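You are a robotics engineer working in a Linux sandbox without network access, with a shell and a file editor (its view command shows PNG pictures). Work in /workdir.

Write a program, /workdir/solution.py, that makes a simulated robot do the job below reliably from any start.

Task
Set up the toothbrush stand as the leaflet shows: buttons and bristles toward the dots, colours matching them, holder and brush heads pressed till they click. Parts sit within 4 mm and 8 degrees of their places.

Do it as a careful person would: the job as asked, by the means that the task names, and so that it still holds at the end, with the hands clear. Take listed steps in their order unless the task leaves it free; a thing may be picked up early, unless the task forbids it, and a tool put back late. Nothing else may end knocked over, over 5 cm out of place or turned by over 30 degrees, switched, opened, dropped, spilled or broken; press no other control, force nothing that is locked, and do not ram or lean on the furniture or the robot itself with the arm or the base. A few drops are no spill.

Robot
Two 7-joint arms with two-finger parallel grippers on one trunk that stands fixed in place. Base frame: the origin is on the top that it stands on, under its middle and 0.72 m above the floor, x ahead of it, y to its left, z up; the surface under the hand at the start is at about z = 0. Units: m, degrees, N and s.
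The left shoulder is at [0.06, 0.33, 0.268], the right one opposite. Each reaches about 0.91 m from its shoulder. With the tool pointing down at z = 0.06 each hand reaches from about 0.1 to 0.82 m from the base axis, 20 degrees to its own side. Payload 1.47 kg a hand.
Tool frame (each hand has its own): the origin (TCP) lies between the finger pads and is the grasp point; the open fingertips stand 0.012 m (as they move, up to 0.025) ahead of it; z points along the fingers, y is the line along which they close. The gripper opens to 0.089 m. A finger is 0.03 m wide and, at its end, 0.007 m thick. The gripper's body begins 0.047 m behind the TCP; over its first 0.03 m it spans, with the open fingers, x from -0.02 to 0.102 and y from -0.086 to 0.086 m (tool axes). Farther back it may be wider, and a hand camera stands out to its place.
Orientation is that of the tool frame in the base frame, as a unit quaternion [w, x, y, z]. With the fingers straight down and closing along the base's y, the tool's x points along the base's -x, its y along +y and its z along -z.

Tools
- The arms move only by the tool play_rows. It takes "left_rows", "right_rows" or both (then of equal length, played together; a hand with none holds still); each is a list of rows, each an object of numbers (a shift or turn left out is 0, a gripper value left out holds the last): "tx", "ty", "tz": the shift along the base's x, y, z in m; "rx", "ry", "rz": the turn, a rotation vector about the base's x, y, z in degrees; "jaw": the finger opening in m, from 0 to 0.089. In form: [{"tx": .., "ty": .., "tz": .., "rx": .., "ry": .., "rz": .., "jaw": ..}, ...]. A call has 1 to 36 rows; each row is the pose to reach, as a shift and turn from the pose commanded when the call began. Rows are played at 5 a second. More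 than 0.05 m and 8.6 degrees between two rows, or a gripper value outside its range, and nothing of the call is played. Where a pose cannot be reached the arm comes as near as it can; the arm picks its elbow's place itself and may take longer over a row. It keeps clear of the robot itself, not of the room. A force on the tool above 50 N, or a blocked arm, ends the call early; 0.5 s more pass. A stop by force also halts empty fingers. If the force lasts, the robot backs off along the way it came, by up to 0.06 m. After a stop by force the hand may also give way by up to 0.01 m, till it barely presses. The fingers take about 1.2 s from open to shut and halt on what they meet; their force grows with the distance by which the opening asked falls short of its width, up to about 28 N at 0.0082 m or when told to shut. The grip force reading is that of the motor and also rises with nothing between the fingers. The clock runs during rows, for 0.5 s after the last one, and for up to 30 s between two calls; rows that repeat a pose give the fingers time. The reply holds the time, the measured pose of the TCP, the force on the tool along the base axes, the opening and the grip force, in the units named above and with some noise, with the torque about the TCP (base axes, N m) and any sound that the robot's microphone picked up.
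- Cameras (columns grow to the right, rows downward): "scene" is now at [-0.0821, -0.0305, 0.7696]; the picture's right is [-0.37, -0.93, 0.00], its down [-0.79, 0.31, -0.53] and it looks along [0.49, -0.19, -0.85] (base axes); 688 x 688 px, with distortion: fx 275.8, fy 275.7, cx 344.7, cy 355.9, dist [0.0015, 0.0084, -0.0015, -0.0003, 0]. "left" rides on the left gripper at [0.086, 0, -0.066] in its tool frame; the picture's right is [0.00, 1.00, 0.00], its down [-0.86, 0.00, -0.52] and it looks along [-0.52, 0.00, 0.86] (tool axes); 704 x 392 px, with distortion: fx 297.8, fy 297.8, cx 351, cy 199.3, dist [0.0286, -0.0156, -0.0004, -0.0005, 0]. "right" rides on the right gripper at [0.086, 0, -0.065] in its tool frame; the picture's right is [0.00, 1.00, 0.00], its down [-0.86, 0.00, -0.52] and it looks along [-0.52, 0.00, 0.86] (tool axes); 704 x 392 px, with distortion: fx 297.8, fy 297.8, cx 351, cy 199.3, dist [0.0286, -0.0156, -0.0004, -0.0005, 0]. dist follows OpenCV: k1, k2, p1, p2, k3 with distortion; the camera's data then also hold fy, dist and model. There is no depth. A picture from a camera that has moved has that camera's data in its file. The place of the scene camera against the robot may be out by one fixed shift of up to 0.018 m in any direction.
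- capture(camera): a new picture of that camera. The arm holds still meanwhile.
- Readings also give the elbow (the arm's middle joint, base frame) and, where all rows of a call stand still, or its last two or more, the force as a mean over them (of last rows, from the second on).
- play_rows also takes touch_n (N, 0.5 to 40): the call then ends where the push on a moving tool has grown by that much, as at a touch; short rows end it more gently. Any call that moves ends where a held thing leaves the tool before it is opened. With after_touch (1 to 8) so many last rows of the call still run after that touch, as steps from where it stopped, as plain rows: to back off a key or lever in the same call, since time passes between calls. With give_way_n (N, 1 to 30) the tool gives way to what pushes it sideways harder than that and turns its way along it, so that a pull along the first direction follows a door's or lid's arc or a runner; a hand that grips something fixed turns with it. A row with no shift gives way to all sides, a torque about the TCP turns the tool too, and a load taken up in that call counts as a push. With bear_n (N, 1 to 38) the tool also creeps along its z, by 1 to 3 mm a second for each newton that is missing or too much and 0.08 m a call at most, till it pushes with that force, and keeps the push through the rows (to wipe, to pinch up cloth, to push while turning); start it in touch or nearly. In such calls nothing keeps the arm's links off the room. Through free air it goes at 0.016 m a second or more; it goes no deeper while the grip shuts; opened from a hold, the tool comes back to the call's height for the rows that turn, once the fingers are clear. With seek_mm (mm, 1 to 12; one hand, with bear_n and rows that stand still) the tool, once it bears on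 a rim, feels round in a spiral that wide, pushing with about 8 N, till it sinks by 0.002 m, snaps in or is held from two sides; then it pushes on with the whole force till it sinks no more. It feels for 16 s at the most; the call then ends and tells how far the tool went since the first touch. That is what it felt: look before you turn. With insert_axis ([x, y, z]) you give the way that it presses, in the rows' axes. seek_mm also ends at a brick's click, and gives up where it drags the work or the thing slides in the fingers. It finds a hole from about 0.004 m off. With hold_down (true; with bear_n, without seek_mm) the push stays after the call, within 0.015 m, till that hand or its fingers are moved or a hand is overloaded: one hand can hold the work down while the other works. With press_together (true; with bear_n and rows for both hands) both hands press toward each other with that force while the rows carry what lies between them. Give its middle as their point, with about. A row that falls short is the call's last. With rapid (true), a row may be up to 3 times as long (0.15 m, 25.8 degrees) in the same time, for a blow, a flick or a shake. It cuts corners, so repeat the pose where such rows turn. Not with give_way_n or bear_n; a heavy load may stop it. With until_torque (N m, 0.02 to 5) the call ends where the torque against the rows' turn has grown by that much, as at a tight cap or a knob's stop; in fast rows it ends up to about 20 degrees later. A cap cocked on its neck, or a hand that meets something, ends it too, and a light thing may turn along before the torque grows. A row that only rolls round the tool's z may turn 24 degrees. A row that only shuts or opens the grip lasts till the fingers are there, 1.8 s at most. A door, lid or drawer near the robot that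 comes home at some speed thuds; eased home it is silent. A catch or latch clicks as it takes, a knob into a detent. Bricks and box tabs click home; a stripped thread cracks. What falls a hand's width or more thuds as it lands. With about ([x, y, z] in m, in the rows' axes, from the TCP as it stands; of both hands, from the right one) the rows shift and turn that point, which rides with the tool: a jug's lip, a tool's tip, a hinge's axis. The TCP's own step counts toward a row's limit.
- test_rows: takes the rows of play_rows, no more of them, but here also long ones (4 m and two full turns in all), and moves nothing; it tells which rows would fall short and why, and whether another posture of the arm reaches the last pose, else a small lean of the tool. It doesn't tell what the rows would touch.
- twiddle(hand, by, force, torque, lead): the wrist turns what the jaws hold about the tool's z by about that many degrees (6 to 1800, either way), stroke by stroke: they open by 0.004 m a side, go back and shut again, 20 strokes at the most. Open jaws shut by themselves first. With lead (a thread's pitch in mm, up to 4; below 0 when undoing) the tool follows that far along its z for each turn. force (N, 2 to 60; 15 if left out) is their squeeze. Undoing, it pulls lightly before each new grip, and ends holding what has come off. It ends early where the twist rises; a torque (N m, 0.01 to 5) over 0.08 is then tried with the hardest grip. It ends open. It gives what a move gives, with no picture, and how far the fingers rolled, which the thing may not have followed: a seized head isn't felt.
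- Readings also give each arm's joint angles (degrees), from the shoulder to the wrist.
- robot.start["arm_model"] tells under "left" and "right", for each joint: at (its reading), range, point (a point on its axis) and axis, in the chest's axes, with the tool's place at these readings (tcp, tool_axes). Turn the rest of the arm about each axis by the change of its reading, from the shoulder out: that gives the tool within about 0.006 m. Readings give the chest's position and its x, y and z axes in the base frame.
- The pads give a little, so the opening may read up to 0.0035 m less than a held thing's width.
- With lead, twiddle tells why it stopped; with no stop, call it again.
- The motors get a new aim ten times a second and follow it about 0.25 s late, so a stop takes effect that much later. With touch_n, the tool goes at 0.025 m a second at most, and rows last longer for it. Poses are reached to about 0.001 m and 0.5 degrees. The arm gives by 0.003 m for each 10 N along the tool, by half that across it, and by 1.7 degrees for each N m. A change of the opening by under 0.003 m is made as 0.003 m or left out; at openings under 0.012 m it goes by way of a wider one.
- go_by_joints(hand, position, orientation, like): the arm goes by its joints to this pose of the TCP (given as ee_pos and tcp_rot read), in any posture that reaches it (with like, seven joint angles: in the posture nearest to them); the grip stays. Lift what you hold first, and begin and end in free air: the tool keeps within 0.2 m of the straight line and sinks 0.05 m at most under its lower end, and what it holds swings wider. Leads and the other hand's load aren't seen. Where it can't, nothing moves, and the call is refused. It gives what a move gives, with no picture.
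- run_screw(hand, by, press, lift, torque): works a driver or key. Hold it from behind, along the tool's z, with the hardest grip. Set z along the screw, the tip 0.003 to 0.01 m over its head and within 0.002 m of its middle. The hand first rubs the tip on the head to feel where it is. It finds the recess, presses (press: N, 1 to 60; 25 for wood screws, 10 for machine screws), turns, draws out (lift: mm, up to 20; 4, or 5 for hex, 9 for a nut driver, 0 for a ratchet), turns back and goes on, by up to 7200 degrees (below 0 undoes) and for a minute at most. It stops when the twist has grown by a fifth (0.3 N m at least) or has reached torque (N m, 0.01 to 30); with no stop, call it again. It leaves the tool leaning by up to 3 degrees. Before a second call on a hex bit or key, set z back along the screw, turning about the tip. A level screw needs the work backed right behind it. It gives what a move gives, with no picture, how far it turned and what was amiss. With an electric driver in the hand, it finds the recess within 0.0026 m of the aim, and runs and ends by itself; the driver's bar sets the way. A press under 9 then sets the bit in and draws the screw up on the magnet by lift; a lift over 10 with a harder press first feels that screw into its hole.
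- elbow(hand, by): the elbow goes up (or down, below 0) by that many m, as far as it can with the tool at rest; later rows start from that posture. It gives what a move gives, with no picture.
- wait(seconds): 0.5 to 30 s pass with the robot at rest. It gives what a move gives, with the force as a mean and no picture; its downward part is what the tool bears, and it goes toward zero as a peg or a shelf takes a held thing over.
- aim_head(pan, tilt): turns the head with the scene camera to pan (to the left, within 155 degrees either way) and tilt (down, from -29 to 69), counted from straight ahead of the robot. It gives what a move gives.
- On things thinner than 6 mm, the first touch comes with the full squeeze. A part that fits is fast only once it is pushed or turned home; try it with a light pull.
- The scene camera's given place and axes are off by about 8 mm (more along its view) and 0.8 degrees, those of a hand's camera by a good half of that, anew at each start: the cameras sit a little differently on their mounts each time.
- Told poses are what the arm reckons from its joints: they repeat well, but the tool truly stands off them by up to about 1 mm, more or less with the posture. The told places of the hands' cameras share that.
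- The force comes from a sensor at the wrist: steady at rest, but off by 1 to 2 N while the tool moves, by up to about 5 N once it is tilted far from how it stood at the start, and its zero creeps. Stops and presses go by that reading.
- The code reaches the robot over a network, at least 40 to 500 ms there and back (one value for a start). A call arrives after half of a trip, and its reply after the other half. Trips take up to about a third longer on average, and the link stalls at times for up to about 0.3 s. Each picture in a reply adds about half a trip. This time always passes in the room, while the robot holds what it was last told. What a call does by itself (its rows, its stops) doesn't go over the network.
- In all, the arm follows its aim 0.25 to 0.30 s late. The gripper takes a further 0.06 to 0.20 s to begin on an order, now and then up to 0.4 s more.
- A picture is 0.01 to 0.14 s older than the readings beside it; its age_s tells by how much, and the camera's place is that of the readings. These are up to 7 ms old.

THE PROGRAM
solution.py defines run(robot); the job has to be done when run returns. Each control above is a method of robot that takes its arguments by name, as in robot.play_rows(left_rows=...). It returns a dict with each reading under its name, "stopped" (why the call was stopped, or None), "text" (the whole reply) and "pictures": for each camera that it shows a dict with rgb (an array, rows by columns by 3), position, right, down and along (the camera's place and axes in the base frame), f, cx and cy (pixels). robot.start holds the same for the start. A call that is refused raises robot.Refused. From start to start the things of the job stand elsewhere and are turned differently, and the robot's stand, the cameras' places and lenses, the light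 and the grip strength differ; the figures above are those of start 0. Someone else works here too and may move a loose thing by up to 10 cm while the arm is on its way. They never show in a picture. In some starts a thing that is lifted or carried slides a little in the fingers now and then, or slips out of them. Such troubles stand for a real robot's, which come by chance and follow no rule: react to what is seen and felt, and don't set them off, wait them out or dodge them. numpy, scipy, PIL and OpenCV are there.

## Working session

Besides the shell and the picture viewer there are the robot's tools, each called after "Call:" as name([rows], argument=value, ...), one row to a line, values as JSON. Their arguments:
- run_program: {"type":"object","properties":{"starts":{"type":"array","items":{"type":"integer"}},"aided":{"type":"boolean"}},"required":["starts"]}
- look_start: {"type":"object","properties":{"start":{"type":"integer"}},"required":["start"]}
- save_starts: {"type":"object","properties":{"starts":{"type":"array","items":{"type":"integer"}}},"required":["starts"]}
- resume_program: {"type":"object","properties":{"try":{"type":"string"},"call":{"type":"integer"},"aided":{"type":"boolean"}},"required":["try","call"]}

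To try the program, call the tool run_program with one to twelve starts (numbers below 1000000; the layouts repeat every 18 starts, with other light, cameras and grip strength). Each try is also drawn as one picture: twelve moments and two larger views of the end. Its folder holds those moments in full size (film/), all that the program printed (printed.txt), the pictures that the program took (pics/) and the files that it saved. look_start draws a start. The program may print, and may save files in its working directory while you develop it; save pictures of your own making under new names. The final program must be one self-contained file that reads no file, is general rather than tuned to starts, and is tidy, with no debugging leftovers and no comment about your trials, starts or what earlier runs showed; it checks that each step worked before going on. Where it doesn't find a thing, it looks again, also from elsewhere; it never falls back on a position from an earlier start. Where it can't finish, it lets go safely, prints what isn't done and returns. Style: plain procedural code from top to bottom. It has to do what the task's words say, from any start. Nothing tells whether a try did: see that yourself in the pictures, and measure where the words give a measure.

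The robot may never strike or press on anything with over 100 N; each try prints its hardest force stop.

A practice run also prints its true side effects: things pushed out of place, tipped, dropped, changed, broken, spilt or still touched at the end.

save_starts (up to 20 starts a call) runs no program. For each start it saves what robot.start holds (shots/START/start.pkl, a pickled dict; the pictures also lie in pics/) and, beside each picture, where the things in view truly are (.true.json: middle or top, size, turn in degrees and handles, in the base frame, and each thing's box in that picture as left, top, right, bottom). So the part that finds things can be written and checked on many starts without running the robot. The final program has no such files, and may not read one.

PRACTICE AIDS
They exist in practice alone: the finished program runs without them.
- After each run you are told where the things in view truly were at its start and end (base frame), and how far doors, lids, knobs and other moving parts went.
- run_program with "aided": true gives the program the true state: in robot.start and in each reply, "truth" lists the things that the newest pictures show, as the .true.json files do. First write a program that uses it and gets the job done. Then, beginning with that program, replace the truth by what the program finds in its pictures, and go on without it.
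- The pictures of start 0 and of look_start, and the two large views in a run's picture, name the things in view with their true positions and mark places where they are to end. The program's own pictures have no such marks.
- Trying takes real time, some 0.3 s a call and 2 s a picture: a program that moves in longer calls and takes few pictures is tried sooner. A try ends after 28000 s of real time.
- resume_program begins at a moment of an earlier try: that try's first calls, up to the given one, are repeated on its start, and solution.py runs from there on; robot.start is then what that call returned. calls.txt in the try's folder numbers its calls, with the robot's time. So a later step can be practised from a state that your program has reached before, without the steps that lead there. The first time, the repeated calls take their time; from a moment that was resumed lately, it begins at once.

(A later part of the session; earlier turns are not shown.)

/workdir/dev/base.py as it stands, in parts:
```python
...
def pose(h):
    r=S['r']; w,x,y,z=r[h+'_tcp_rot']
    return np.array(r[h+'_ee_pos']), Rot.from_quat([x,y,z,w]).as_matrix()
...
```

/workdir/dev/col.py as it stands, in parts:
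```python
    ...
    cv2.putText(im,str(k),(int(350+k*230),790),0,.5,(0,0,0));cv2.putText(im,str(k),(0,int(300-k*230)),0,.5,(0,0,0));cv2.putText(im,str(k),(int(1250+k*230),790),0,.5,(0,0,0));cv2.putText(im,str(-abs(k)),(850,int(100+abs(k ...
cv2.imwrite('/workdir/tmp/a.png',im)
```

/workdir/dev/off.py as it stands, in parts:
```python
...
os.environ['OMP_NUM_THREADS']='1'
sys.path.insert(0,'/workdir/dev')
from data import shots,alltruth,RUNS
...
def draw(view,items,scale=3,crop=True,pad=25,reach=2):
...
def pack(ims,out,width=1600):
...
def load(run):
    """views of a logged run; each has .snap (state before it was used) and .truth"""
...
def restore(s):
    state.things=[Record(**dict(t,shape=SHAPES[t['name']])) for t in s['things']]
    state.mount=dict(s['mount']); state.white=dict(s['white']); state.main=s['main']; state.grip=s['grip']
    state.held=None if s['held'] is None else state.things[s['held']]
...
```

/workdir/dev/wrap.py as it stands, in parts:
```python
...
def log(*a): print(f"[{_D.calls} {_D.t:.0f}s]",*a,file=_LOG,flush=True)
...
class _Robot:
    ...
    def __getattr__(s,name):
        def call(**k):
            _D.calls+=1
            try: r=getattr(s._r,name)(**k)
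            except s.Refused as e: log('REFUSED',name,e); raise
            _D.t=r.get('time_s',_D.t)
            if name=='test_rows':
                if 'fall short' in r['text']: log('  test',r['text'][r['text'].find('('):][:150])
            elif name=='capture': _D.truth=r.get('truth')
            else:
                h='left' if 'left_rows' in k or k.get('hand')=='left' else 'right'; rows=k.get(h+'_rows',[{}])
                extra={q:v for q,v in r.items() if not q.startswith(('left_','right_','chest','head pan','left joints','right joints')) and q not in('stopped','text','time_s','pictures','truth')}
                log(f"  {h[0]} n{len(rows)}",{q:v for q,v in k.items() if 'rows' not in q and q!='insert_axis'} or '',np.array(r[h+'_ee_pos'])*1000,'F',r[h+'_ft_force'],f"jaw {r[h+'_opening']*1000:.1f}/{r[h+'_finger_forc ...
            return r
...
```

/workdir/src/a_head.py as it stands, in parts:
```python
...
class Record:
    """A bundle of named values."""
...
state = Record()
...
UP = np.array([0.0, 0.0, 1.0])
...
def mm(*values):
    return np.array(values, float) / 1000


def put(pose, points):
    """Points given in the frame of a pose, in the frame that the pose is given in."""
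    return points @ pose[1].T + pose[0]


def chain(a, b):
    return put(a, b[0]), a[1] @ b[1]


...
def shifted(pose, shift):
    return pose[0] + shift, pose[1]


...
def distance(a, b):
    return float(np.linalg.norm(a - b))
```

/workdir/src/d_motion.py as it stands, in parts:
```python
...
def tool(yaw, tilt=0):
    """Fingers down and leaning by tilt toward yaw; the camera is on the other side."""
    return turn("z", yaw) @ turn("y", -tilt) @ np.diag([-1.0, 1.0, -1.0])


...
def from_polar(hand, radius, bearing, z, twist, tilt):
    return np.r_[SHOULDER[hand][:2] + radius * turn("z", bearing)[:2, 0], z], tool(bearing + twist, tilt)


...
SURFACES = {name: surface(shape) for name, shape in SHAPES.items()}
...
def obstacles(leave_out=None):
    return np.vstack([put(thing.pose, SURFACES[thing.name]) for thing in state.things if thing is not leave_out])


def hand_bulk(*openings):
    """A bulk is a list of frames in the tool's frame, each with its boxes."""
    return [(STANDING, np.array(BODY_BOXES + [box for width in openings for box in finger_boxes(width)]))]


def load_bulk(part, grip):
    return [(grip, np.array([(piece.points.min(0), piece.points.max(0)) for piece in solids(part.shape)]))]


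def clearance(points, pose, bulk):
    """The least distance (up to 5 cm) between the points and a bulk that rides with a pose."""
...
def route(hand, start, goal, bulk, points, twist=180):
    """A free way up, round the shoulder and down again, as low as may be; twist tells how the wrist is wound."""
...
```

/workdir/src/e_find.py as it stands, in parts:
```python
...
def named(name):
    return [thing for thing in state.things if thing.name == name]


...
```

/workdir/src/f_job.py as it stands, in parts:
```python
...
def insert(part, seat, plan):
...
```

```bash
cd /workdir && sed -i "s/'left joints','right joints'))/'left joints','right joints','stopped in'))/" dev/wrap.py && cat > dev/lg.sh <<'E'
#!/bin/bash
# lg.sh run from-pattern to-pattern [grep filter]
awk "/$2/{f=1} f{print} f&&/$3/{exit}" /workdir/runs/$1/log.txt | grep -v ' look ' | sed "s/{'stopped in row[^}]*}//; s/stopped in row \([0-9]*\) (\w* hand)/stop\1/; s/  */ /g; s/\[ /[/g; s/{'touch_n': /t{/" | grep -E "${4:-.}" | cut -c1-${5:-170}
E
chmod +x dev/lg.sh; dev/lg.sh 013_start14 'SET handle' 'PLAN blue ring' 'fit|stop|release|SET|lined|bear|PLAN'; dev/lg.sh 013_start14 'PLAN blue ring' 'SET blue ring'; dev/lg.sh 013_start14 'PLAN red ring' 'PLAN head' 'fit|stop|release|SET|lined|bear|PLAN'
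```

```text
[148 283s] SET handle [-87.3 -27.5 7.5] y-1.6 t0.5
[149 283s] PLAN handle 5 right yaw180 tilt0 cost0.1 pick[42.3 -10.1 10.7 162.9 -0. ] place[27.5 13.8 11. 126.2 0. ]
[152 289s] fit handle s0.69 d[0.1 0. 0.1] r[-0. -0. -1.7] at [476.2 -403.9 -0.1] y-25.5 t0.0
[157 298s] fit handle s0.83 d[-0.3 -0.2 0.7] r[0.4 0.4 -1. ] at [475.9 -403.5 28.6] y-24.5 t0.6
[160 303s] fit base s0.95 d[-1.2 -0.2 0.1] r[0.1 -0. 0. ] at [365.8 -261.1 -0.8] y-40.0 t0.2
[160 303s] fit handle s0.66 d[-0.2 -0. 0.4] r[0. 0.2 -0.1] at [325.3 -264.4 38.9] y-39.8 t0.4
[164 308s] lined d[0.6 0.4 -2. ] r[-0.1 0. -0.1]
[165 312s] r n21 t{6} [327.7 -263.8 115.1] F [-0.8, 0.0, 0.5] jaw 23.6/27.9 stop18: touch; 
[165 312s] release: part at [-28.5 -28. 7.6] y0.1 t0.1 in base frame
[168 316s] fit handle s0.53 d[-0.3 0.2 0.6] r[0.2 0.3 -1.5] at [325.7 -264.1 6.3] y-38.4 t0.3
[168 316s] SET handle [-28.8 -28.1 7. ] y1.6 t0.4
[169 316s] PLAN handle 4 right yaw270 tilt36 cost5.3 pick[54.2 -11.1 10.9 261.6 36. ] place[31.4 5.8 11.3 224.2 36.2]
[172 322s] fit handle s0.87 d[-0.4 1.7 0.4] r[-3.1 0. -4.3] at [591.9 -439. -0. ] y-14.2 t0.0
[177 332s] fit handle s0.78 d[-0.1 0. 0. ] r[0.3 0.8 -0.1] at [591.5 -438.5 29.6] y-14.3 t0.9
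[180 337s] fit base s0.89 d[-1. 0.9 -0.2] r[-0. -0.1 -0.1] at [366.1 -262.1 -0. ] y-40.0 t0.3
[180 337s] fit handle s0.80 d[-0.1 -0. 0.1] r[0. 0.6 -0. ] at [369. -300.8 39.3] y-40.1 t0.6
[182 340s] lined d[-0.6 -0.1 -1.4] r[0.1 -0.4 0.1]
[183 344s] r n21 t{6} [373.9 -296.9 117.8] F [-0.4, -0.3, 0.5] jaw 28.4/22.7 stop17: touch; 
[183 344s] release: part at [28.8 -28.9 8.4] y-0.1 t0.4 in base frame
[186 348s] fit handle s0.89 d[0.3 -0. 0.6] r[0.5 0.4 0.8] at [369.5 -302.9 7.9] y-41.0 t0.3
[186 348s] SET handle [28.8 -29.1 7.8] y-1.1 t0.1
[187 348s] PLAN handle 8 right yaw180 tilt0 cost0.1 pick[44.3 -23.9 10.7 189.9 0. ] place[35.5 -1.5 11.1 141.5 0.1]
[190 355s] fit handle s0.82 d[-0. -0.1 0.2] r[-0. -0. -3.7] at [464.6 -509.1 -0.2] y-10.3 t0.0
[195 364s] fit handle s0.84 d[-0.5 0.3 0.9] r[0.2 0.1 -0.1] at [464.7 -509.1 28.5] y-10.2 t0.3
[198 369s] fit base s0.88 d[-1.6 -0.7 -0. ] r[0. -0.1 -0.1] at [365.3 -260.6 0. ] y-39.8 t0.3
[198 369s] fit handle s0.59 d[0.9 0.2 0.5] r[-0.1 -0.3 0.5] at [414.8 -339.5 39.6] y-40.5 t0.8
[202 374s] lined d[0.3 0.7 -1.5] r[-0. -0. 0.2]
[203 378s] r n21 t{6} [414.1 -337.3 118.7] F [-0.6, 0.0, 0.6] jaw 23.1/26.8 stop16: touch; 
[203 378s] release: part at [87.4 -28.6 10.3] y-0.2 t0.0 in base frame
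[206 382s] fit handle s0.53 d[0.2 0.3 1.5] r[0.1 -0. 0.9] at [414.2 -338.9 8.8] y-40.9 t0.3
[206 382s] SET handle [87.6 -28.8 8.8] y-1.1 t0.1
[207 382s] PLAN blue ring 1543 right yaw180 tilt0 cost0.5 pick[23.3 77.9 2.6 116. -0. ] place[24.4 25.1 14.9 113.4 0.2]
[207 382s] PLAN blue ring 1543 right yaw180 tilt0 cost0.5 pick[23.3 77.9 2.6 116. -0. ] place[24.4 25.1 14.9 113.4 0.2]
[207 382s] TAKE blue ring
[209 391s] r n25 [109.3 -101.8 56. ] F [-0.3, 0.2, 0.0] jaw 32.0/0.0 [73 -28 6 176 5 32 61] 
[210 391s] fit blue ring s0.91 d[-0.2 1.1 -0. ] r[-0. -0. 0.4] at [109.1 -103.1 0. ] y13.5 t0.0
[211 392s] r n3 [109.1 -102.9 56.1] F [-0.3, 0.1, -0.1] jaw 32.0/0.0 
[212 394s] r n9 t{5} [108.9 -102.5 26.4] F [-0.2, 0.3, 0.0] jaw 32.0/0.1 
[213 396s] r n2 [108.9 -102.5 26.4] F [-0.1, 0.2, 0.0] jaw 16.8/22.2 
[214 398s] r n8 [109.1 -102.1 56.7] F [-0.4, 0.1, -0.3] jaw 16.8/21.8 
[215 398s] fit blue ring s0.61 d[0.1 0.3 0.1] r[0.1 0.7 -0.1] at [109.3 -102.4 30.3] y13.6 t0.8
[215 398s] INSERT blue ring
[217 403s] r n19 [281.2 -225.5 188. ] F [-0.4, 0.3, 0.0] jaw 16.8/22.6 [40 -47 -14 160 -11 66 76] 
[218 403s] fit base s0.81 d[1.3 0. 0.1] r[0. 0. 0.2] at [366.3 -261.5 -0.1] y-40.1 t0.3
[218 403s] fit handle s0.67 d[0. -0. 0.] r[-0.1 0. 0.2] at [281.8 -226.3 7.7] y-41.9 t0.2
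[218 403s] fit blue ring s0.72 d[0. 0. -0.] r[0. -0.2 -0. ] at [280.7 -225.6 161.6] y-41.1 t0.6
[218 403s] goal [282.2 -226.4 176.1]
[219 405s] r n6 [282.4 -226.4 176.4] F [-0.1, 0.2, -0.2] jaw 16.8/22.0 
[219 405s] lined d[0.1 -0.1 -0.3] r[-0.1 0.1 -0.1]
[220 410s] r n23 t{6} [283.1 -226.1 149.4] F [-0.2, 0.1, 0.5] jaw 16.8/22.6 stop22: touch; 
[220 410s] release: part at [-86.6 -27.4 122.8] y-1.5 t0.6 in base frame
[221 412s] r n2 [283.1 -226.1 149.4] F [-0.2, 0.1, 0.0] jaw 32.5/0.0 
[222 413s] r n6 [282.9 -225.7 179.3] F [-0.3, 0.2, -0.3] jaw 32.5/0.0 
[223 413s] fit blue ring s0.95 d[-0.6 0. -0.2] r[0. -0.1 -0.5] at [282.4 -226. 123.2] y-41.0 t0.3
[223 413s] SET blue ring [-87.3 -27.4 122.9] y-1.0 t0.6
[224 413s] PLAN red ring 1486 right yaw195 tilt0 cost1.2 pick[21.5 59.6 2.6 113.9 0. ] place[27.4 14. 14.8 127.5 -0.2]
[227 420s] fit red ring s0.99 d[-0.3 0.8 -0. ] r[0. -0. -0.1] at [168.5 -145.2 0. ] y-21.4 t0.0
[232 428s] fit red ring s0.81 d[0.3 0.3 0.2] r[0.1 0.1 0.1] at [168.6 -145.4 30.2] y-21.5 t0.2
[235 432s] fit base s0.89 d[-0.2 0. 0.4] r[0. -0. 0.] at [366.1 -261.4 -0.4] y-40.1 t0.3
[235 432s] fit handle s0.50 d[-0. 0. 0.] r[0. 0. -0.1] at [325.9 -264.4 6.7] y-38.4 t0.2
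[235 432s] fit red ring s0.77 d[-0. 0. 0.] r[0. -0.2 0. ] at [325.8 -263.9 161.5] y-53.6 t0.3
[236 434s] lined d[-0.1 -0.4 -0.1] r[0.2 0. 0.1]
[237 439s] r n23 t{6} [326. -263.1 149.2] F [0.0, -0.1, 0.4] jaw 17.2/20.5 stop21: touch; 
[237 439s] release: part at [-29.2 -27.9 123.2] y-13.5 t0.5 in base frame
[240 442s] fit red ring s0.95 d[0.1 0.2 0. ] r[0.1 -0.1 -0. ] at [326.2 -263.9 122.9] y-53.5 t0.2
[240 442s] SET red ring [-29.1 -28.1 123.2] y-13.4 t0.5
[241 442s] PLAN yellow ring 1773 right yaw210 tilt0 cost0.6 pick[42.9 56.9 2.6 156.5 0. ] place[31.1 5.2 14.9 133.6 -0. ]
[244 450s] fit yellow ring s0.93 d[-0.4 0.1 -0.1] r[-0. 0. 0.9] at [293.9 29.3 0.1] y2.6 t0.0
[249 458s] fit yellow ring s0.51 d[0.1 0.3 0.1] r[0.2 0.7 0.1] at [293.7 29.7 30.6] y2.4 t0.8
[252 464s] fit base s0.92 d[-0.5 -0.4 0.1] r[0. 0. -0.1] at [366. -260.8 -0.6] y-40.1 t0.2
[252 464s] fit handle s0.50 d[-0.2 -0.5 -0. ] r[-0.1 0.1 -0. ] at [369.6 -301.1 7.2] y-41.1 t0.2
[252 464s] fit yellow ring s0.67 d[0.1 0. -0.1] r[0. -0.2 0. ] at [369.4 -301.8 161.4] y-71.3 t0.1
[254 467s] lined d[-0.2 0.2 -0.9] r[0.2 0.4 -0.1]
[255 472s] r n23 t{6} [370.6 -299.7 149. ] F [-0.6, -0.1, 0.6] jaw 17.7/22.0 stop22: touch; 
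[255 472s] release: part at [28.9 -27.5 123.9] y-31.2 t0.6 in base frame
[258 475s] fit yellow ring s0.79 d[-0. 0.3 -0.5] r[0.1 -0.2 0. ] at [370.6 -300.6 123.8] y-71.3 t0.3
[258 475s] SET yellow ring [28.9 -27.9 124.3] y-31.2 t0.5
[259 475s] PLAN purple ring 1709 right yaw225 tilt0 cost0.5 pick[42.5 66.6 2.6 139.7 0. ] place[35.5 -1.5 14.9 140.4 0.2]
[262 483s] fit purple ring s0.90 d[-0.8 0.4 -0.1] r[0. -0. -2.1] at [228. 59. 0.1] y-16.5 t0.0
[267 491s] fit purple ring s0.63 d[0.3 0.3 0.1] r[0.1 0. -0.1] at [228.4 59.5 30.3] y-16.4 t0.3
[270 497s] fit base s0.93 d[-0.4 -0. 0.1] r[0. 0. -0.] at [365.7 -260.5 -0.7] y-40.0 t0.2
[270 497s] fit handle s0.48 d[-0.2 -0.1 -0. ] r[-0.1 0. 0.1] at [414.3 -338.7 8. ] y-41.2 t0.2
[270 497s] fit purple ring s0.86 d[-0.1 0. 0.1] r[0. -0.1 -0. ] at [415. -339.8 161.8] y-85.9 t0.3
[272 500s] lined d[0.4 0. -1.1] r[0.3 0.4 -0.3]
[273 506s] release: part at [88.1 -27.9 123.6] y-45.9 t0.5 in base frame
[276 509s] fit purple ring s0.94 d[-0.6 0.2 -0.4] r[0.1 -0.1 0.1] at [415.1 -338.2 123.1] y-86.0 t0.3
[276 509s] SET purple ring [87.5 -28.1 123.9] y-46.0 t0.5
[277 509s] PLAN head 5 right yaw270 tilt0 cost1.4 pick[33. 46.2 5.5 179.3 -0. ] place[24.4 25.2 17.7 203. -0.2]
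```

```bash
cd /workdir && dev/lg.sh 013_start14 'PLAN head' 'SET head'; dev/lg.sh 013_start14 'SET head' 'PLAN blue cover' 'fit|stop|release|SET|lined|bear|PLAN|test'; dev/lg.sh 013_start14 'PLAN blue cover' 'PLAN purple cover' 'fit|stop|release|SET|lined|bear|PLAN';  dev/lg.sh 013_start14 'PLAN purple cover' 'END'
```

```text
[277 509s] PLAN head 5 right yaw270 tilt0 cost1.4 pick[33. 46.2 5.5 179.3 -0. ] place[24.4 25.2 17.7 203. -0.2]
[277 509s] TAKE head
[279 515s] r n21 [288.2 -92.6 113.1] F [-0.3, 0.5, -0.3] jaw 24.8/0.1 [67 -18 -22 155 -9 42 8] 
[280 515s] fit head s0.72 d[-0.2 0.2 -0. ] r[0. -0. -0.8] at [288. -92.3 8. ] y-43.6 t0.0
[281 516s] r n3 [288.2 -92.6 113.1] F [-0.3, 0.4, -0.2] jaw 24.8/0.1 
[282 520s] r n14 t{5} [288.4 -92.7 54.9] F [-0.3, 0.3, 0.1] jaw 24.8/0.0 
[283 521s] r n2 [288.5 -92.7 54.9] F [-0.4, 0.3, 0.0] jaw 11.2/23.5 
[284 524s] r n8 [287.9 -92.7 85. ] F [-0.5, 0.4, -0.2] jaw 11.2/23.1 
[285 524s] fit head s0.45 d[-0.1 0. 0. ] r[0.6 -0.3 0.2] at [287.7 -92.5 38.1] y-43.8 t0.8
[285 524s] INSERT head
[287 528s] r n15 [280.9 -226.4 207.6] F [-0.5, 0.4, 0.0] jaw 10.4/22.3 [56 -54 -26 158 -22 73 -3] 
[288 528s] fit base s0.83 d[0.2 1.6 -0.4] r[0. -0. 0.] at [367.1 -261.4 -0.3] y-40.1 t0.2
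[288 528s] fit handle s0.39 d[0. 0.1 0. ] r[-0. -0. -0.] at [282.7 -226.3 7.5] y-41.9 t0.2
[288 528s] fit head s0.58 d[0.5 0.2 0.5] r[1.1 -2.6 0.4] at [281.7 -225.5 160.3] y-42.0 t2.6
[288 528s] goal [279.7 -228.1 196.7]
[289 530s] r n5 [280.2 -227.7 196.6] F [-0.3, 0.3, -0.1] jaw 10.4/22.9 
[290 531s] r n3 [279.8 -227.8 197.9] F [-0.5, 0.3, 0.0] jaw 10.4/23.0 
[290 531s] lined d[0.4 -0.1 -1.2] r[0.3 0.1 0.1]
[291 534s] r n18 t{6} [279.9 -228.6 184.3] F [-0.4, 0.4, -0.2] jaw 10.9/22.9 stop13: touch; 
[292 538s] r n15 {'bear_n': 25} [283.9 -227.8 178.6] F [-3.6, -0.6, 23.8] jaw 10.9/22.8 {'heard': 'snap'}
[293 539s] r n3 [283. -226.9 178.8] F [-3.1, -1.3, 19.9] jaw 10.9/23.6 
[293 539s] release: part at [-85.5 -24.5 131.7] y-1.8 t1.3 in base frame
[294 541s] r n2 [282.8 -227. 179. ] F [-0.4, 0.3, -0.2] jaw 24.8/0.1 
[295 543s] r n8 [279.1 -228.2 226.8] F [-0.6, 0.1, -0.2] jaw 24.8/0.0 
[296 543s] fit head s0.77 d[-2.3 -1.3 -2.5] r[-0.6 -0.9 -2.8] at [283.7 -225.9 134. ] y-39.1 t0.5
[296 543s] SET head [-86.9 -26.9 134. ] y0.9 t0.7
[296 543s] SET head [-86.9 -26.9 134. ] y0.9 t0.7
[297 543s] PLAN head 6 right yaw270 tilt-24 cost4.7 pick[37.5 72.8 5.8 150.4 -24. ] place[27.6 14.1 17.9 217.6 -23.9]
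[300 548s] fit head s0.68 d[-0.4 0.7 -0.2] r[0.6 -0. -1.4] at [169.8 26. 8. ] y-45.2 t0.0
[305 557s] fit head s0.48 d[0.2 0.3 0. ] r[0.3 0.3 0.8] at [170.3 26.2 37.9] y-45.8 t0.8
[308 562s] fit base s0.62 d[-0.3 -0.5 0.4] r[0. -0. -0.1] at [366.6 -261.2 -0.8] y-39.9 t0.2
[308 562s] fit handle s0.33 d[0. 0.4 0. ] r[0.1 -0. 0.1] at [326.7 -264.5 6.3] y-38.2 t0.2
[308 562s] fit head s0.33 d[0.2 -0. 0.1] r[-0. -1.1 -0.1] at [327.7 -263.5 160.8] y-37.8 t0.7
[312 568s] lined d[1.1 0.9 -1. ] r[0.5 0.3 -0.1]
[313 571s] r n18 t{6} [326.3 -263.2 186. ] F [-0.3, 0.3, -0.3] jaw 11.2/23.3 stop13: touch; 
[314 575s] r n15 {'bear_n': 25} [330.4 -265.8 180.3] F [-2.9, 1.0, 24.8] jaw 11.2/23.4 {'heard': 'snap'}
[315 576s] release: part at [-25.8 -26.5 131.2] y1.6 t1.3 in base frame
[318 580s] fit head s0.65 d[-0.1 -2.6 -0.3] r[-0.3 0.5 -0.8] at [328. -263.4 130.7] y-37.7 t1.7
[318 580s] SET head [-28.4 -26.9 131.3] y2.2 t1.9
[319 580s] PLAN head 8 right yaw270 tilt-12 cost3.1 pick[35.5 64.4 5.6 144.7 -12. ] place[31.5 6. 17.8 223. -11.8]
[322 586s] fit head s0.69 d[-0.6 1.4 -0.1] r[3. -0.1 -13.7] at [209.1 -13.5 8. ] y-46.9 t0.0
[327 595s] fit head s0.33 d[0. 0.2 0. ] r[0.4 -0.1 0. ] at [209.5 -13.7 38.4] y-46.8 t0.6
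[330 600s] fit base s0.67 d[-0.2 0.1 -0. ] r[0. -0. 0.1] at [366.5 -261.4 -0.8] y-40.0 t0.3
[330 600s] fit handle s0.26 d[-0.1 0. -0. ] r[0. 0. 0.] at [370.1 -301.8 7. ] y-41.1 t0.2
[330 600s] fit head s0.28 d[0.3 0.1 -0. ] r[0.1 0.1 0. ] at [370.9 -300.6 160.7] y-41.1 t0.5
[331 602s] lined d[-0.3 0.3 0.6] r[0.4 0.5 -0. ]
[332 605s] r n18 t{6} [374.5 -297.9 183.9] F [-0.4, 0.3, 0.1] jaw 11.2/23.6 stop13: touch; 
[333 609s] r n15 {'bear_n': 25} [378.3 -298.2 178.2] F [-3.3, 0.4, 25.3] jaw 11.2/23.2 {'heard': 'snap'}
[334 610s] release: part at [31.6 -25.6 131.4] y-1.1 t0.6 in base frame
[337 614s] fit head s0.74 d[-0.7 -2.4 -2.7] r[0.2 0.1 -2.4] at [372.3 -300.6 133. ] y-38.7 t0.5
[337 614s] SET head [29.2 -26.8 133.8] y1.3 t0.8
[338 614s] PLAN head 5 right yaw270 tilt-12 cost3.0 pick[34.1 55.7 5.6 168.5 -12. ] place[35.9 -0.9 17.9 229.7 -11.8]
[341 620s] fit head s0.78 d[-0.4 1.1 -0.1] r[0.2 -0. -0.9] at [248.7 -53.3 8. ] y-44.8 t0.0
[346 628s] fit head s0.18 d[-0. 0.1 0.1] r[0.3 -2.1 0. ] at [248.8 -53.3 38. ] y-44.7 t2.1
[349 633s] fit base s0.71 d[0.1 -0.1 -0.3] r[0. -0. -0.1] at [366.4 -261.3 -0.5] y-39.9 t0.3
[349 633s] fit handle s0.17 d[0. -0.3 0. ] r[-0.1 -0. -0. ] at [414.9 -339.3 8.1] y-41.1 t0.3
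[349 633s] fit head s0.45 d[2.9 0.1 0.2] r[0.2 1.7 0. ] at [418. -337.1 162.3] y-41.1 t2.0
[352 638s] lined d[-0.1 0. 0.2] r[0.4 0.6 0.1]
[353 640s] r n18 t{6} [418.2 -337.1 187.8] F [-0.3, 0.1, -0.4] jaw 10.4/21.0 stop11: touch; 
[354 644s] r n15 {'bear_n': 25} [421.7 -337.9 181.7] F [-3.5, 0.5, 24.5] jaw 10.4/20.9 {'heard': 'snap'}
[355 645s] release: part at [90.6 -26.6 134.3] y-1.3 t0.9 in base frame
[358 649s] fit head s0.32 d[-0.1 -3.5 -0.2] r[1.6 0. -0.5] at [416.8 -337.4 133.8] y-40.3 t1.9
[358 649s] SET head [90.6 -26.6 134.3] y-1.3 t0.9
[359 649s] PLAN blue cover 20 right yaw180 tilt0 cost0.2 pick[43.3 21.7 3.3 137.6 -0. ] place[24.3 24.8 21.1 116.2 -0.5]
[359 649s] PLAN blue cover 20 right yaw180 tilt0 cost0.2 pick[43.3 21.7 3.3 137.6 -0. ] place[24.3 24.8 21.1 116.2 -0.5]
[362 655s] fit blue cover s0.72 d[-0.4 -0.3 0.2] r[-0. 0. 2.3] at [462.3 -169.4 -0.2] y-23.0 t0.0
[367 662s] fit blue cover s0.50 d[-0.1 0.1 -0. ] r[0.2 -0. -0.6] at [462. -169.5 29.9] y-22.4 t0.2
[370 667s] fit base s0.77 d[0.1 0.3 -0.1] r[0. 0. 0.1] at [366.3 -261.6 -0.5] y-40.1 t0.3
[370 667s] fit head s0.57 d[0.8 0.8 0. ] r[-0. -0. 0.] at [283.2 -227.2 133.9] y-39.2 t0.5
[370 667s] fit blue cover s0.30 d[-0.1 0. 0.1] r[-0. -0.2 0. ] at [281. -228.8 215.4] y-38.8 t0.9
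[371 669s] lined d[0.3 -0. 0.2] r[0.6 0.2 0. ]
[372 674s] release: part at [-86.3 -30.9 174.9] y0.8 t1.3 in base frame
[375 677s] fit blue cover s0.69 d[-0.8 0.4 1.2] r[-0.3 -0.2 0.8] at [280.4 -229.2 173.6] y-40.1 t0.7
[375 677s] SET blue cover [-87.1 -31.2 173.7] y0.0 t1.0
[376 677s] PLAN red cover 8 right yaw270 tilt0 cost3.5 pick[21.4 3.4 3.3 35.3 0. ] place[27.1 13.3 20.8 218.8 -1.5]
[379 684s] fit red cover s0.87 d[-0.6 0.1 0. ] r[0. -0. -1.] at [273.5 -317. -0. ] y129.7 t0.0
[384 692s] fit red cover s0.85 d[-0.8 0.6 0.5] r[0.4 -2.2 0.7] at [274.3 -316.5 29. ] y129.0 t2.2
[388 701s] fit base s0.54 d[0.1 0.3 -0.1] r[-0.1 -0. -0.1] at [366.6 -261.7 -0.4] y-40.0 t0.3
[388 701s] fit head s0.71 d[0.1 0.1 0. ] r[0.1 -0.1 -0. ] at [328.2 -263.7 131.1] y-37.7 t1.5
[388 701s] fit red cover s1.00 d[-0.4 0. 0.3] r[0. -0.4 0. ] at [325.1 -267. 212.5] y-38.1 t1.5
[390 704s] lined d[0.2 -0.1 -0.7] r[0.5 0.1 -0. ]
[391 710s] release: part at [-28.5 -30.9 174.7] y2.4 t2.2 in base frame
[394 713s] fit red cover s0.97 d[-2.2 -0.3 1. ] r[-0.1 -0.3 -0.5] at [324. -268.2 173.3] y-37.1 t1.7
[394 713s] SET red cover [-28.8 -33. 173.5] y2.9 t2.0
[395 713s] PLAN yellow cover 6 right yaw0 tilt0 cost1.6 pick[24. 100.2 3.3 30.7 0. ] place[31.1 4.9 21. 136.5 -0.4]
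[398 721s] fit yellow cover s0.53 d[-2.2 0.8 -0.1] r[0. -0. -7.4] at [15.4 -93.1 0.1] y138.4 t0.0
[403 728s] fit yellow cover s0.40 d[2.3 0.4 0.7] r[0.1 -2.4 0.5] at [17.1 -94.7 29.1] y137.9 t2.5
[406 735s] fit base s0.79 d[-0.8 -0.1 0.1] r[0. 0. 0.1] at [366. -261.1 -0.5] y-40.1 t0.2
[406 735s] fit head s0.34 d[0.6 0.9 0. ] r[0.2 -0. 0.3] at [371.6 -301.3 133.3] y-39.0 t0.7
[406 735s] fit yellow cover s0.48 d[-0. 0.1 0.1] r[0. -0.2 0. ] at [370.3 -303.5 215.3] y141.5 t1.2
[408 738s] lined d[0.1 -0. -0.7] r[0.5 0.4 -0.3]
[409 740s] r n23 t{6} [366.8 -300.5 230.3] F [-0.6, -0.1, 0.8] jaw 20.7/22.9 stop9: touch; 
[409 740s] release: part at [29.5 -30. 197.5] y-178.4 t1.4 in base frame
[412 743s] fit yellow cover s0.21 d[-0.7 1.1 0. ] r[0.6 0.1 2. ] at [368.7 -303.2 197. ] y139.6 t1.8
[412 743s] SET yellow cover [29.5 -30. 197.5] y-178.4 t1.4
[413 743s] PLAN purple cover 44 right yaw270 tilt0 cost0.2 pick[45.7 76. 3.3 208.7 -0. ] place[35.6 -2.1 21.1 230.8 -0.7]
[413 743s] PLAN purple cover 44 right yaw270 tilt0 cost0.2 pick[45.7 76. 3.3 208.7 -0. ] place[35.6 -2.1 21.1 230.8 -0.7]
[413 743s] TAKE purple cover
[415 751s] r n31 [170.5 113.3 63.3] F [-0.5, -0.1, -0.1] jaw 29.9/0.1 [91 13 -15 131 7 36 -34] 
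[416 751s] fit purple cover s0.82 d[-0.8 0.8 0.1] r[-0. 0. 0.5] at [171.7 112.9 -0.1] y14.2 t0.0
[417 753s] r n3 [171.2 113. 63.4] F [-0.3, -0.3, 0.0] jaw 29.9/0.1 
[418 755s] r n9 t{5} [171.1 112.5 33.3] F [-0.3, -0.1, -0.1] jaw 29.9/0.2 
[419 757s] r n2 [171.1 112.5 33.3] F [-0.3, 0.0, 0.0] jaw 16.3/21.0 
[420 759s] r n8 [171.1 112.9 63.3] F [-0.3, -0.3, -0.2] jaw 16.3/21.1 
[421 759s] fit purple cover s1.00 d[-0.8 0.2 0.5] r[0. -2.7 0.2] at [171.3 112.4 29.4] y14.0 t2.6
[421 759s] INSERT purple cover
[423 766s] r n29 [415. -344. 249.3] F [-0.2, -0.4, 0.0] jaw 16.3/21.3 [50 -37 -46 137 -24 70 -30] 
[424 766s] fit base s0.50 d[1.9 1.3 -0.2] r[0.1 -0. -1.2] at [368.3 -260.5 -0.2] y-38.8 t0.3
[424 766s] fit head s0.03 d[-0.1 0.1 -0. ] r[0. 0. -0.] at [422.7 -337.8 134.1] y-40.1 t0.7
[424 766s] fit purple cover s0.99 d[-0.3 0.1 0.2] r[0. -0.3 0.1] at [415.7 -342.8 215.2] y-41.2 t1.1
[424 766s] goal [419.5 -341.9 238.1]
[425 768s] r n6 [418.8 -342.2 237.6] F [-0.4, -0.3, -0.1] jaw 16.3/20.9 
[426 769s] r n3 [419.4 -341.5 239. ] F [-0.4, -0.2, -0.1] jaw 16.3/21.1 
[427 770s] r n3 [420. -341.9 237.8] F [-0.5, -0.2, -0.3] jaw 16.3/21.5 
[428 771s] r n3 [419.4 -342.1 239.1] F [-0.4, -0.2, -0.3] jaw 16.3/21.4 
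[428 771s] lined d[-0.1 0. -1. ] r[0.5 0.6 0.1]
[429 774s] r n23 t{6} [419.9 -342.2 232.6] F [-0.3, -0.2, 0.5] jaw 16.3/20.7 stop9: touch; 
[429 774s] release: part at [90.8 -30.4 198.7] y-1.4 t1.6 in base frame
[430 775s] r n2 [419.9 -342.2 232.5] F [-0.3, -0.2, -0.1] jaw 30.8/0.0 
[431 777s] r n6 [419.5 -341.9 262.6] F [-0.2, 0.1, -0.2] jaw 30.8/0.0 
[432 777s] fit purple cover s0.00 d[0. 0. 0.] r[0. 0. 0.] at [420.7 -340.7 198.5] y-40.2 t1.5
[432 777s] SET purple cover [90.8 -30.4 198.7] y-1.4 t1.6
[434 783s] r n24 [220.2 -521.3 419.9] F [-0.2, -0.2, 0.1] jaw 30.8/0.0 [7 -51 -27 118 -21 108 32] 
[434 783s] END
```

```bash
cd /workdir && cat > dev/show.py <<'E'
"""show.py run id[:names] ... : draws fitted outlines (state after the fits = next snapshot when asked by +) """
import sys; sys.path.insert(0,'/workdir/dev')
from off import *
V=load(sys.argv[1]); ims=[]
scale=float(os.environ.get('S',2)); box=[int(x) for x in os.environ.get('B','200,0,504,392').split(',')]
for a in sys.argv[2:]:
    k=[v.id for v in V].index(int(a.rstrip('+r'))); v=V[k]
    restore(V[min(k+1,len(V)-1)].snap if a.endswith('+') else v.snap)
    if state.held and v.snap['held'] is not None: state.held.pose=chain(v.tool,state.grip)
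    near=[t for t in state.things[3:] if distance(t.pose[0][:2],v.tool[0][:2])<.06 or t.name=='base'] if not a.endswith('r') else []
    im=draw(v,near,scale,False)[::-1,::-1]; im=np.ascontiguousarray(im[int(box[1]*scale):int(box[3]*scale),int(box[0]*scale):int(box[2]*scale)][::-1,::-1])
    cv2.putText(im,a,(5,20),0,.7,(0,255,255),2); ims.append(im)
pack(ims,'/workdir/tmp/a.png',int(os.environ.get('W',1640)))
E
S=2.5 B=245,60,455,392 python dev/show.py 013_start14 288 308 349 370 406 424
```

```text
(no output)
```

View /workdir/tmp/a.png

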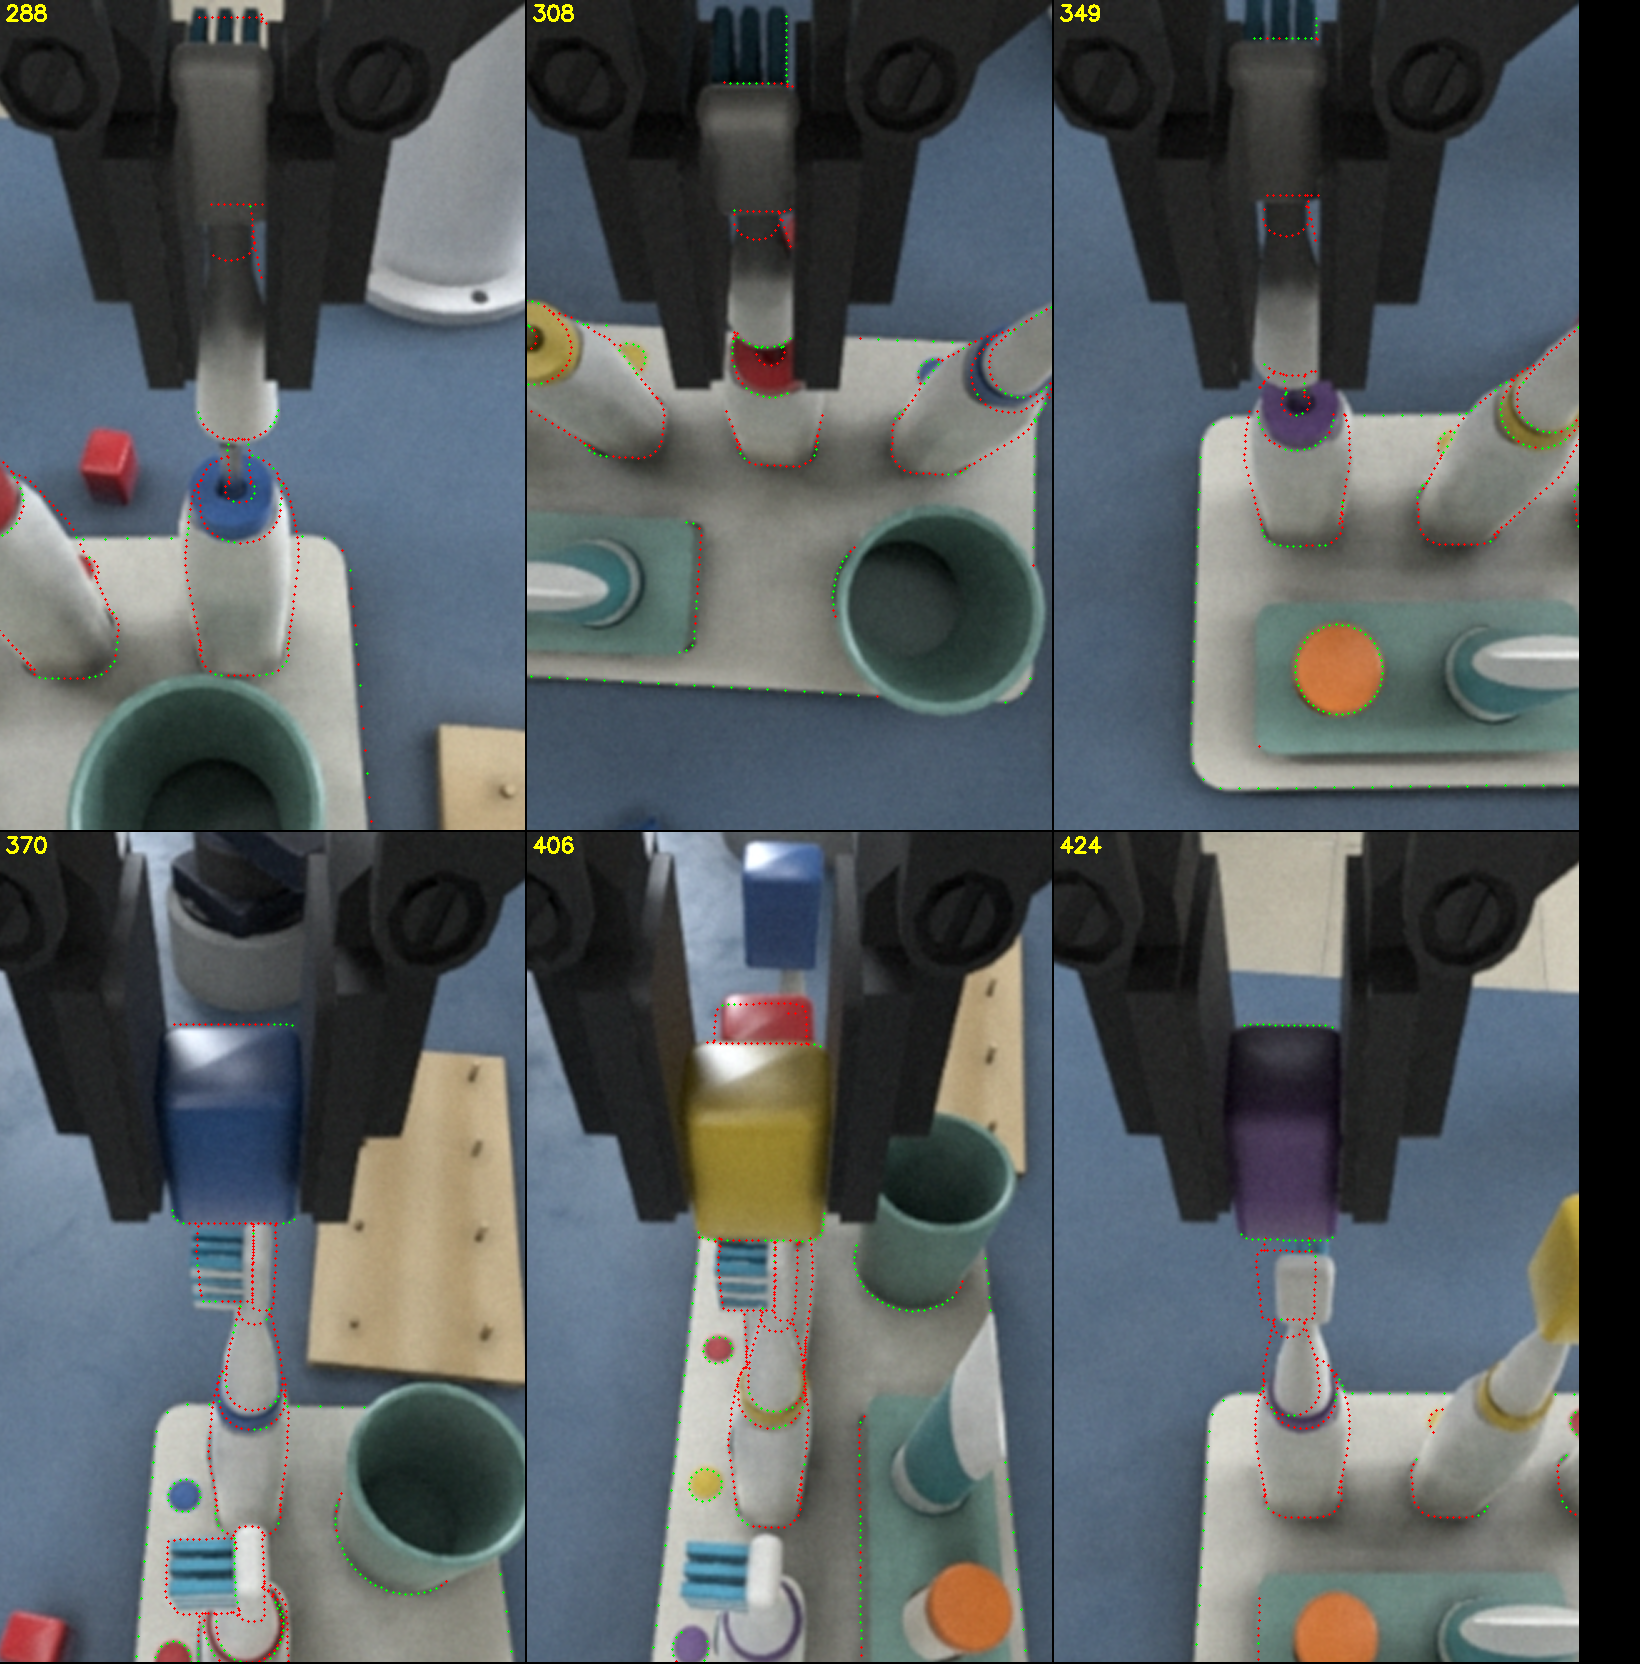

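```bash
cd /workdir
dev/lg.sh 013_start1 'PLAN holder' 'END' . 200 | head -48
```

```text
[54 118s] PLAN holder 2 left yaw0 tilt24 cost4.2 pick[13.4 -49.4 5. 189.4 24. ] place[33.3 -14.1 5.6 58.3 24. ]
[54 118s] TAKE holder
[56 125s] l n28 [147.5 228.3 80.4] F [0.0, 0.9, 0.0] jaw 60.0/0.1 [26 -36 24 172 16 68 -7] 
[57 125s] fit holder s0.99 d[-0.3 0.1 -0.5] r[0. -0. 0.1] at [149. 226.4 0.6] y139.9 t0.0
[58 127s] l n3 [147.5 228.2 80.5] F [0.0, 1.0, 0.0] jaw 60.0/0.0 
[59 129s] l n8 t{5} [147.5 227.7 50.7] F [0.1, 0.9, 0.1] jaw 60.0/0.0 
[60 130s] l n2 [147.5 227.6 50.8] F [0.1, 1.0, 0.3] jaw 45.9/22.5 
[61 132s] l n7 [146.9 227.7 80.8] F [0.1, 1.0, -0.4] jaw 45.9/22.9 
[62 132s] fit holder s0.98 d[-0.1 0. 0.1] r[0.1 0. -0.1] at [148.3 226.4 30.5] y139.9 t0.2
[62 132s] INSERT holder
[64 138s] l n26 [382.4 248.3 90.3] F [-0.7, 0.3, -0.2] jaw 45.9/23.0 [25 -15 -3 161 -46 33 -74] 
[65 138s] fit base s0.91 d[0.8 0.2 -1.1] r[0.1 -0. 0.1] at [365.9 189.8 0.7] y44.1 t0.1
[65 138s] fit holder s0.91 d[-0.1 0.1 0.1] r[0. -0. 0.1] at [381.1 247.3 40. ] y44.0 t0.2
[65 138s] goal [381.5 247.9 79. ]
[66 140s] l n5 [381.4 247.9 79.2] F [-0.6, 0.3, -0.1] jaw 45.9/23.1 
[66 140s] lined d[0. 0.1 -0.3] r[0. -0.2 0.1]
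[67 142s] l n20 t{6} [381.8 248.3 72.5] F [-1.1, 0.8, 2.1] jaw 45.9/22.1 stop8: touch; 
[68 146s] l n15 {'bear_n': 30} [382.2 248. 57.7] F [-8.9, 6.7, 27.9] jaw 45.9/23.9 {'heard': 'snap'}
[69 147s] l n3 [382.1 248. 57.6] F [-5.8, 5.0, 19.6] jaw 45.9/23.7 
[69 147s] release: part at [51.2 30.8 6.6] y0.2 t0.9 in base frame
[70 149s] l n2 [382. 248.1 57.7] F [-0.5, 0.3, 0.2] jaw 60.0/0.1 
[71 151s] l n6 [380.9 247.4 81.3] F [-0.6, 0.3, 0.1] jaw 60.0/0.0 
[72 151s] fit holder s0.37 d[-0.3 -0.7 -3.2] r[1.1 2.6 1. ] at [380.9 246.4 10.3] y42.9 t1.7
[72 151s] SET holder [51.2 30.8 6.6] y0.2 t0.9
[73 151s] PLAN timer 610 left yaw150 tilt0 cost0.3 pick[47.2 -60.8 7.7 210.7 0. ] place[34.6 -10.6 8.9 204.9 -0.8]
[73 151s] TAKE timer
[75 161s] l n35 [290.2 -82. 111.4] F [-0.1, 0.5, -0.2] jaw 36.0/0.0 [23 12 39 126 -11 45 38] 
[76 161s] fit timer s0.85 d[-1.1 0.1 -0.2] r[0. 0. -4.2] at [288.8 -81.5 0.2] y4.1 t0.0
[77 162s] l n3 [289.9 -80.7 111.3] F [-0.1, 0.5, -0.3] jaw 36.0/0.1 
[78 165s] l n9 t{5} [289.1 -81. 77.2] F [0.2, 0.2, -0.3] jaw 36.0/0.2 
[79 166s] l n2 [289.1 -81. 77.3] F [0.1, 0.2, -0.1] jaw 22.5/22.7 
[80 169s] l n8 [289.5 -81.6 106.9] F [0.1, 0.3, -0.9] jaw 22.5/23.9 
[81 169s] fit timer s0.58 d[-0.2 0. -0. ] r[-0.1 0.1 -0.4] at [289.3 -81.7 29.8] y4.4 t0.1
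[81 169s] INSERT timer
[81 169s] TROUBLE in travel : there is no free way for the left hand
[81 169s] Traceback (most recent call last):
 File "solution.py", line 1153, in run
 try: _run(_Robot(robot))
 ~~~~^^^^^^^^^^^^^^^
 File "solution.py", line 1080, in run
 set_part(named("timer"), holder, (28, 0, 36), 32)
 ~~~~~~~~^^^^^^^^^^^^^^^^^^^^^^^^^^^^^^^^^^^^^^^^^
 File "solution.py", line 1134, in g
 try: r=f(*a,**k)
 ~^^^^^^^^
 File "solution.py", line 1058, in set_part
 insert(part, seat, plan)
 ~~~~~~^^^^^^^^^^^^^^^^^^
```

```bash
cd /workdir && cat > tmp/t3.py <<'E'
import sys; sys.path.insert(0,'dev')
from off import *
V=load('013_start1'); v=V[-1]; restore(v.snap); part=state.held
holder=named('holder')[0]; seat=Record(host=holder,mouth=mm(28,0,36),depth=.032)
place=from_polar('left',.346,-10.6,.089+.046,204.9,-.8)
bulk=hand_bulk(.0225)+load_bulk(part,state.grip)
for t in state.things:
    if t is not part:
        pts=put(t.pose,SURFACES[t.name])
        c=[round(clearance(pts,shifted(p,UP*h),bulk)*1000,1) for p in (v.tool,place) for h in (0,.04,.08,.12,.16,.2,.3)]
        if min(c)<45: print(t.name,c)
print(route('left',v.tool,place,bulk,obstacles(part),218) is None)
E
python tmp/t3.py
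```

```text
base [50.0, 50.0, 50.0, 50.0, 50.0, 50.0, 50.0, 31.2, 50.0, 50.0, 50.0, 50.0, 50.0, 50.0]
leaflet [2.3, 2.3, 0.0, 11.5, 50.0, 50.0, 50.0, 50.0, 50.0, 50.0, 50.0, 50.0, 50.0, 50.0]
holder [50.0, 50.0, 50.0, 50.0, 50.0, 50.0, 50.0, 14.1, 50.0, 50.0, 50.0, 50.0, 50.0, 50.0]
tube [33.2, 38.1, 44.1, 50.0, 50.0, 50.0, 50.0, 50.0, 50.0, 50.0, 50.0, 50.0, 50.0, 50.0]
True
```

```bash
cd /workdir && S=2.2 B=232,40,472,392 W=1600 python dev/show.py 013_start14 134+ 152+ 172+ 190+ 177+ 186+
```

```text
(no output)
```

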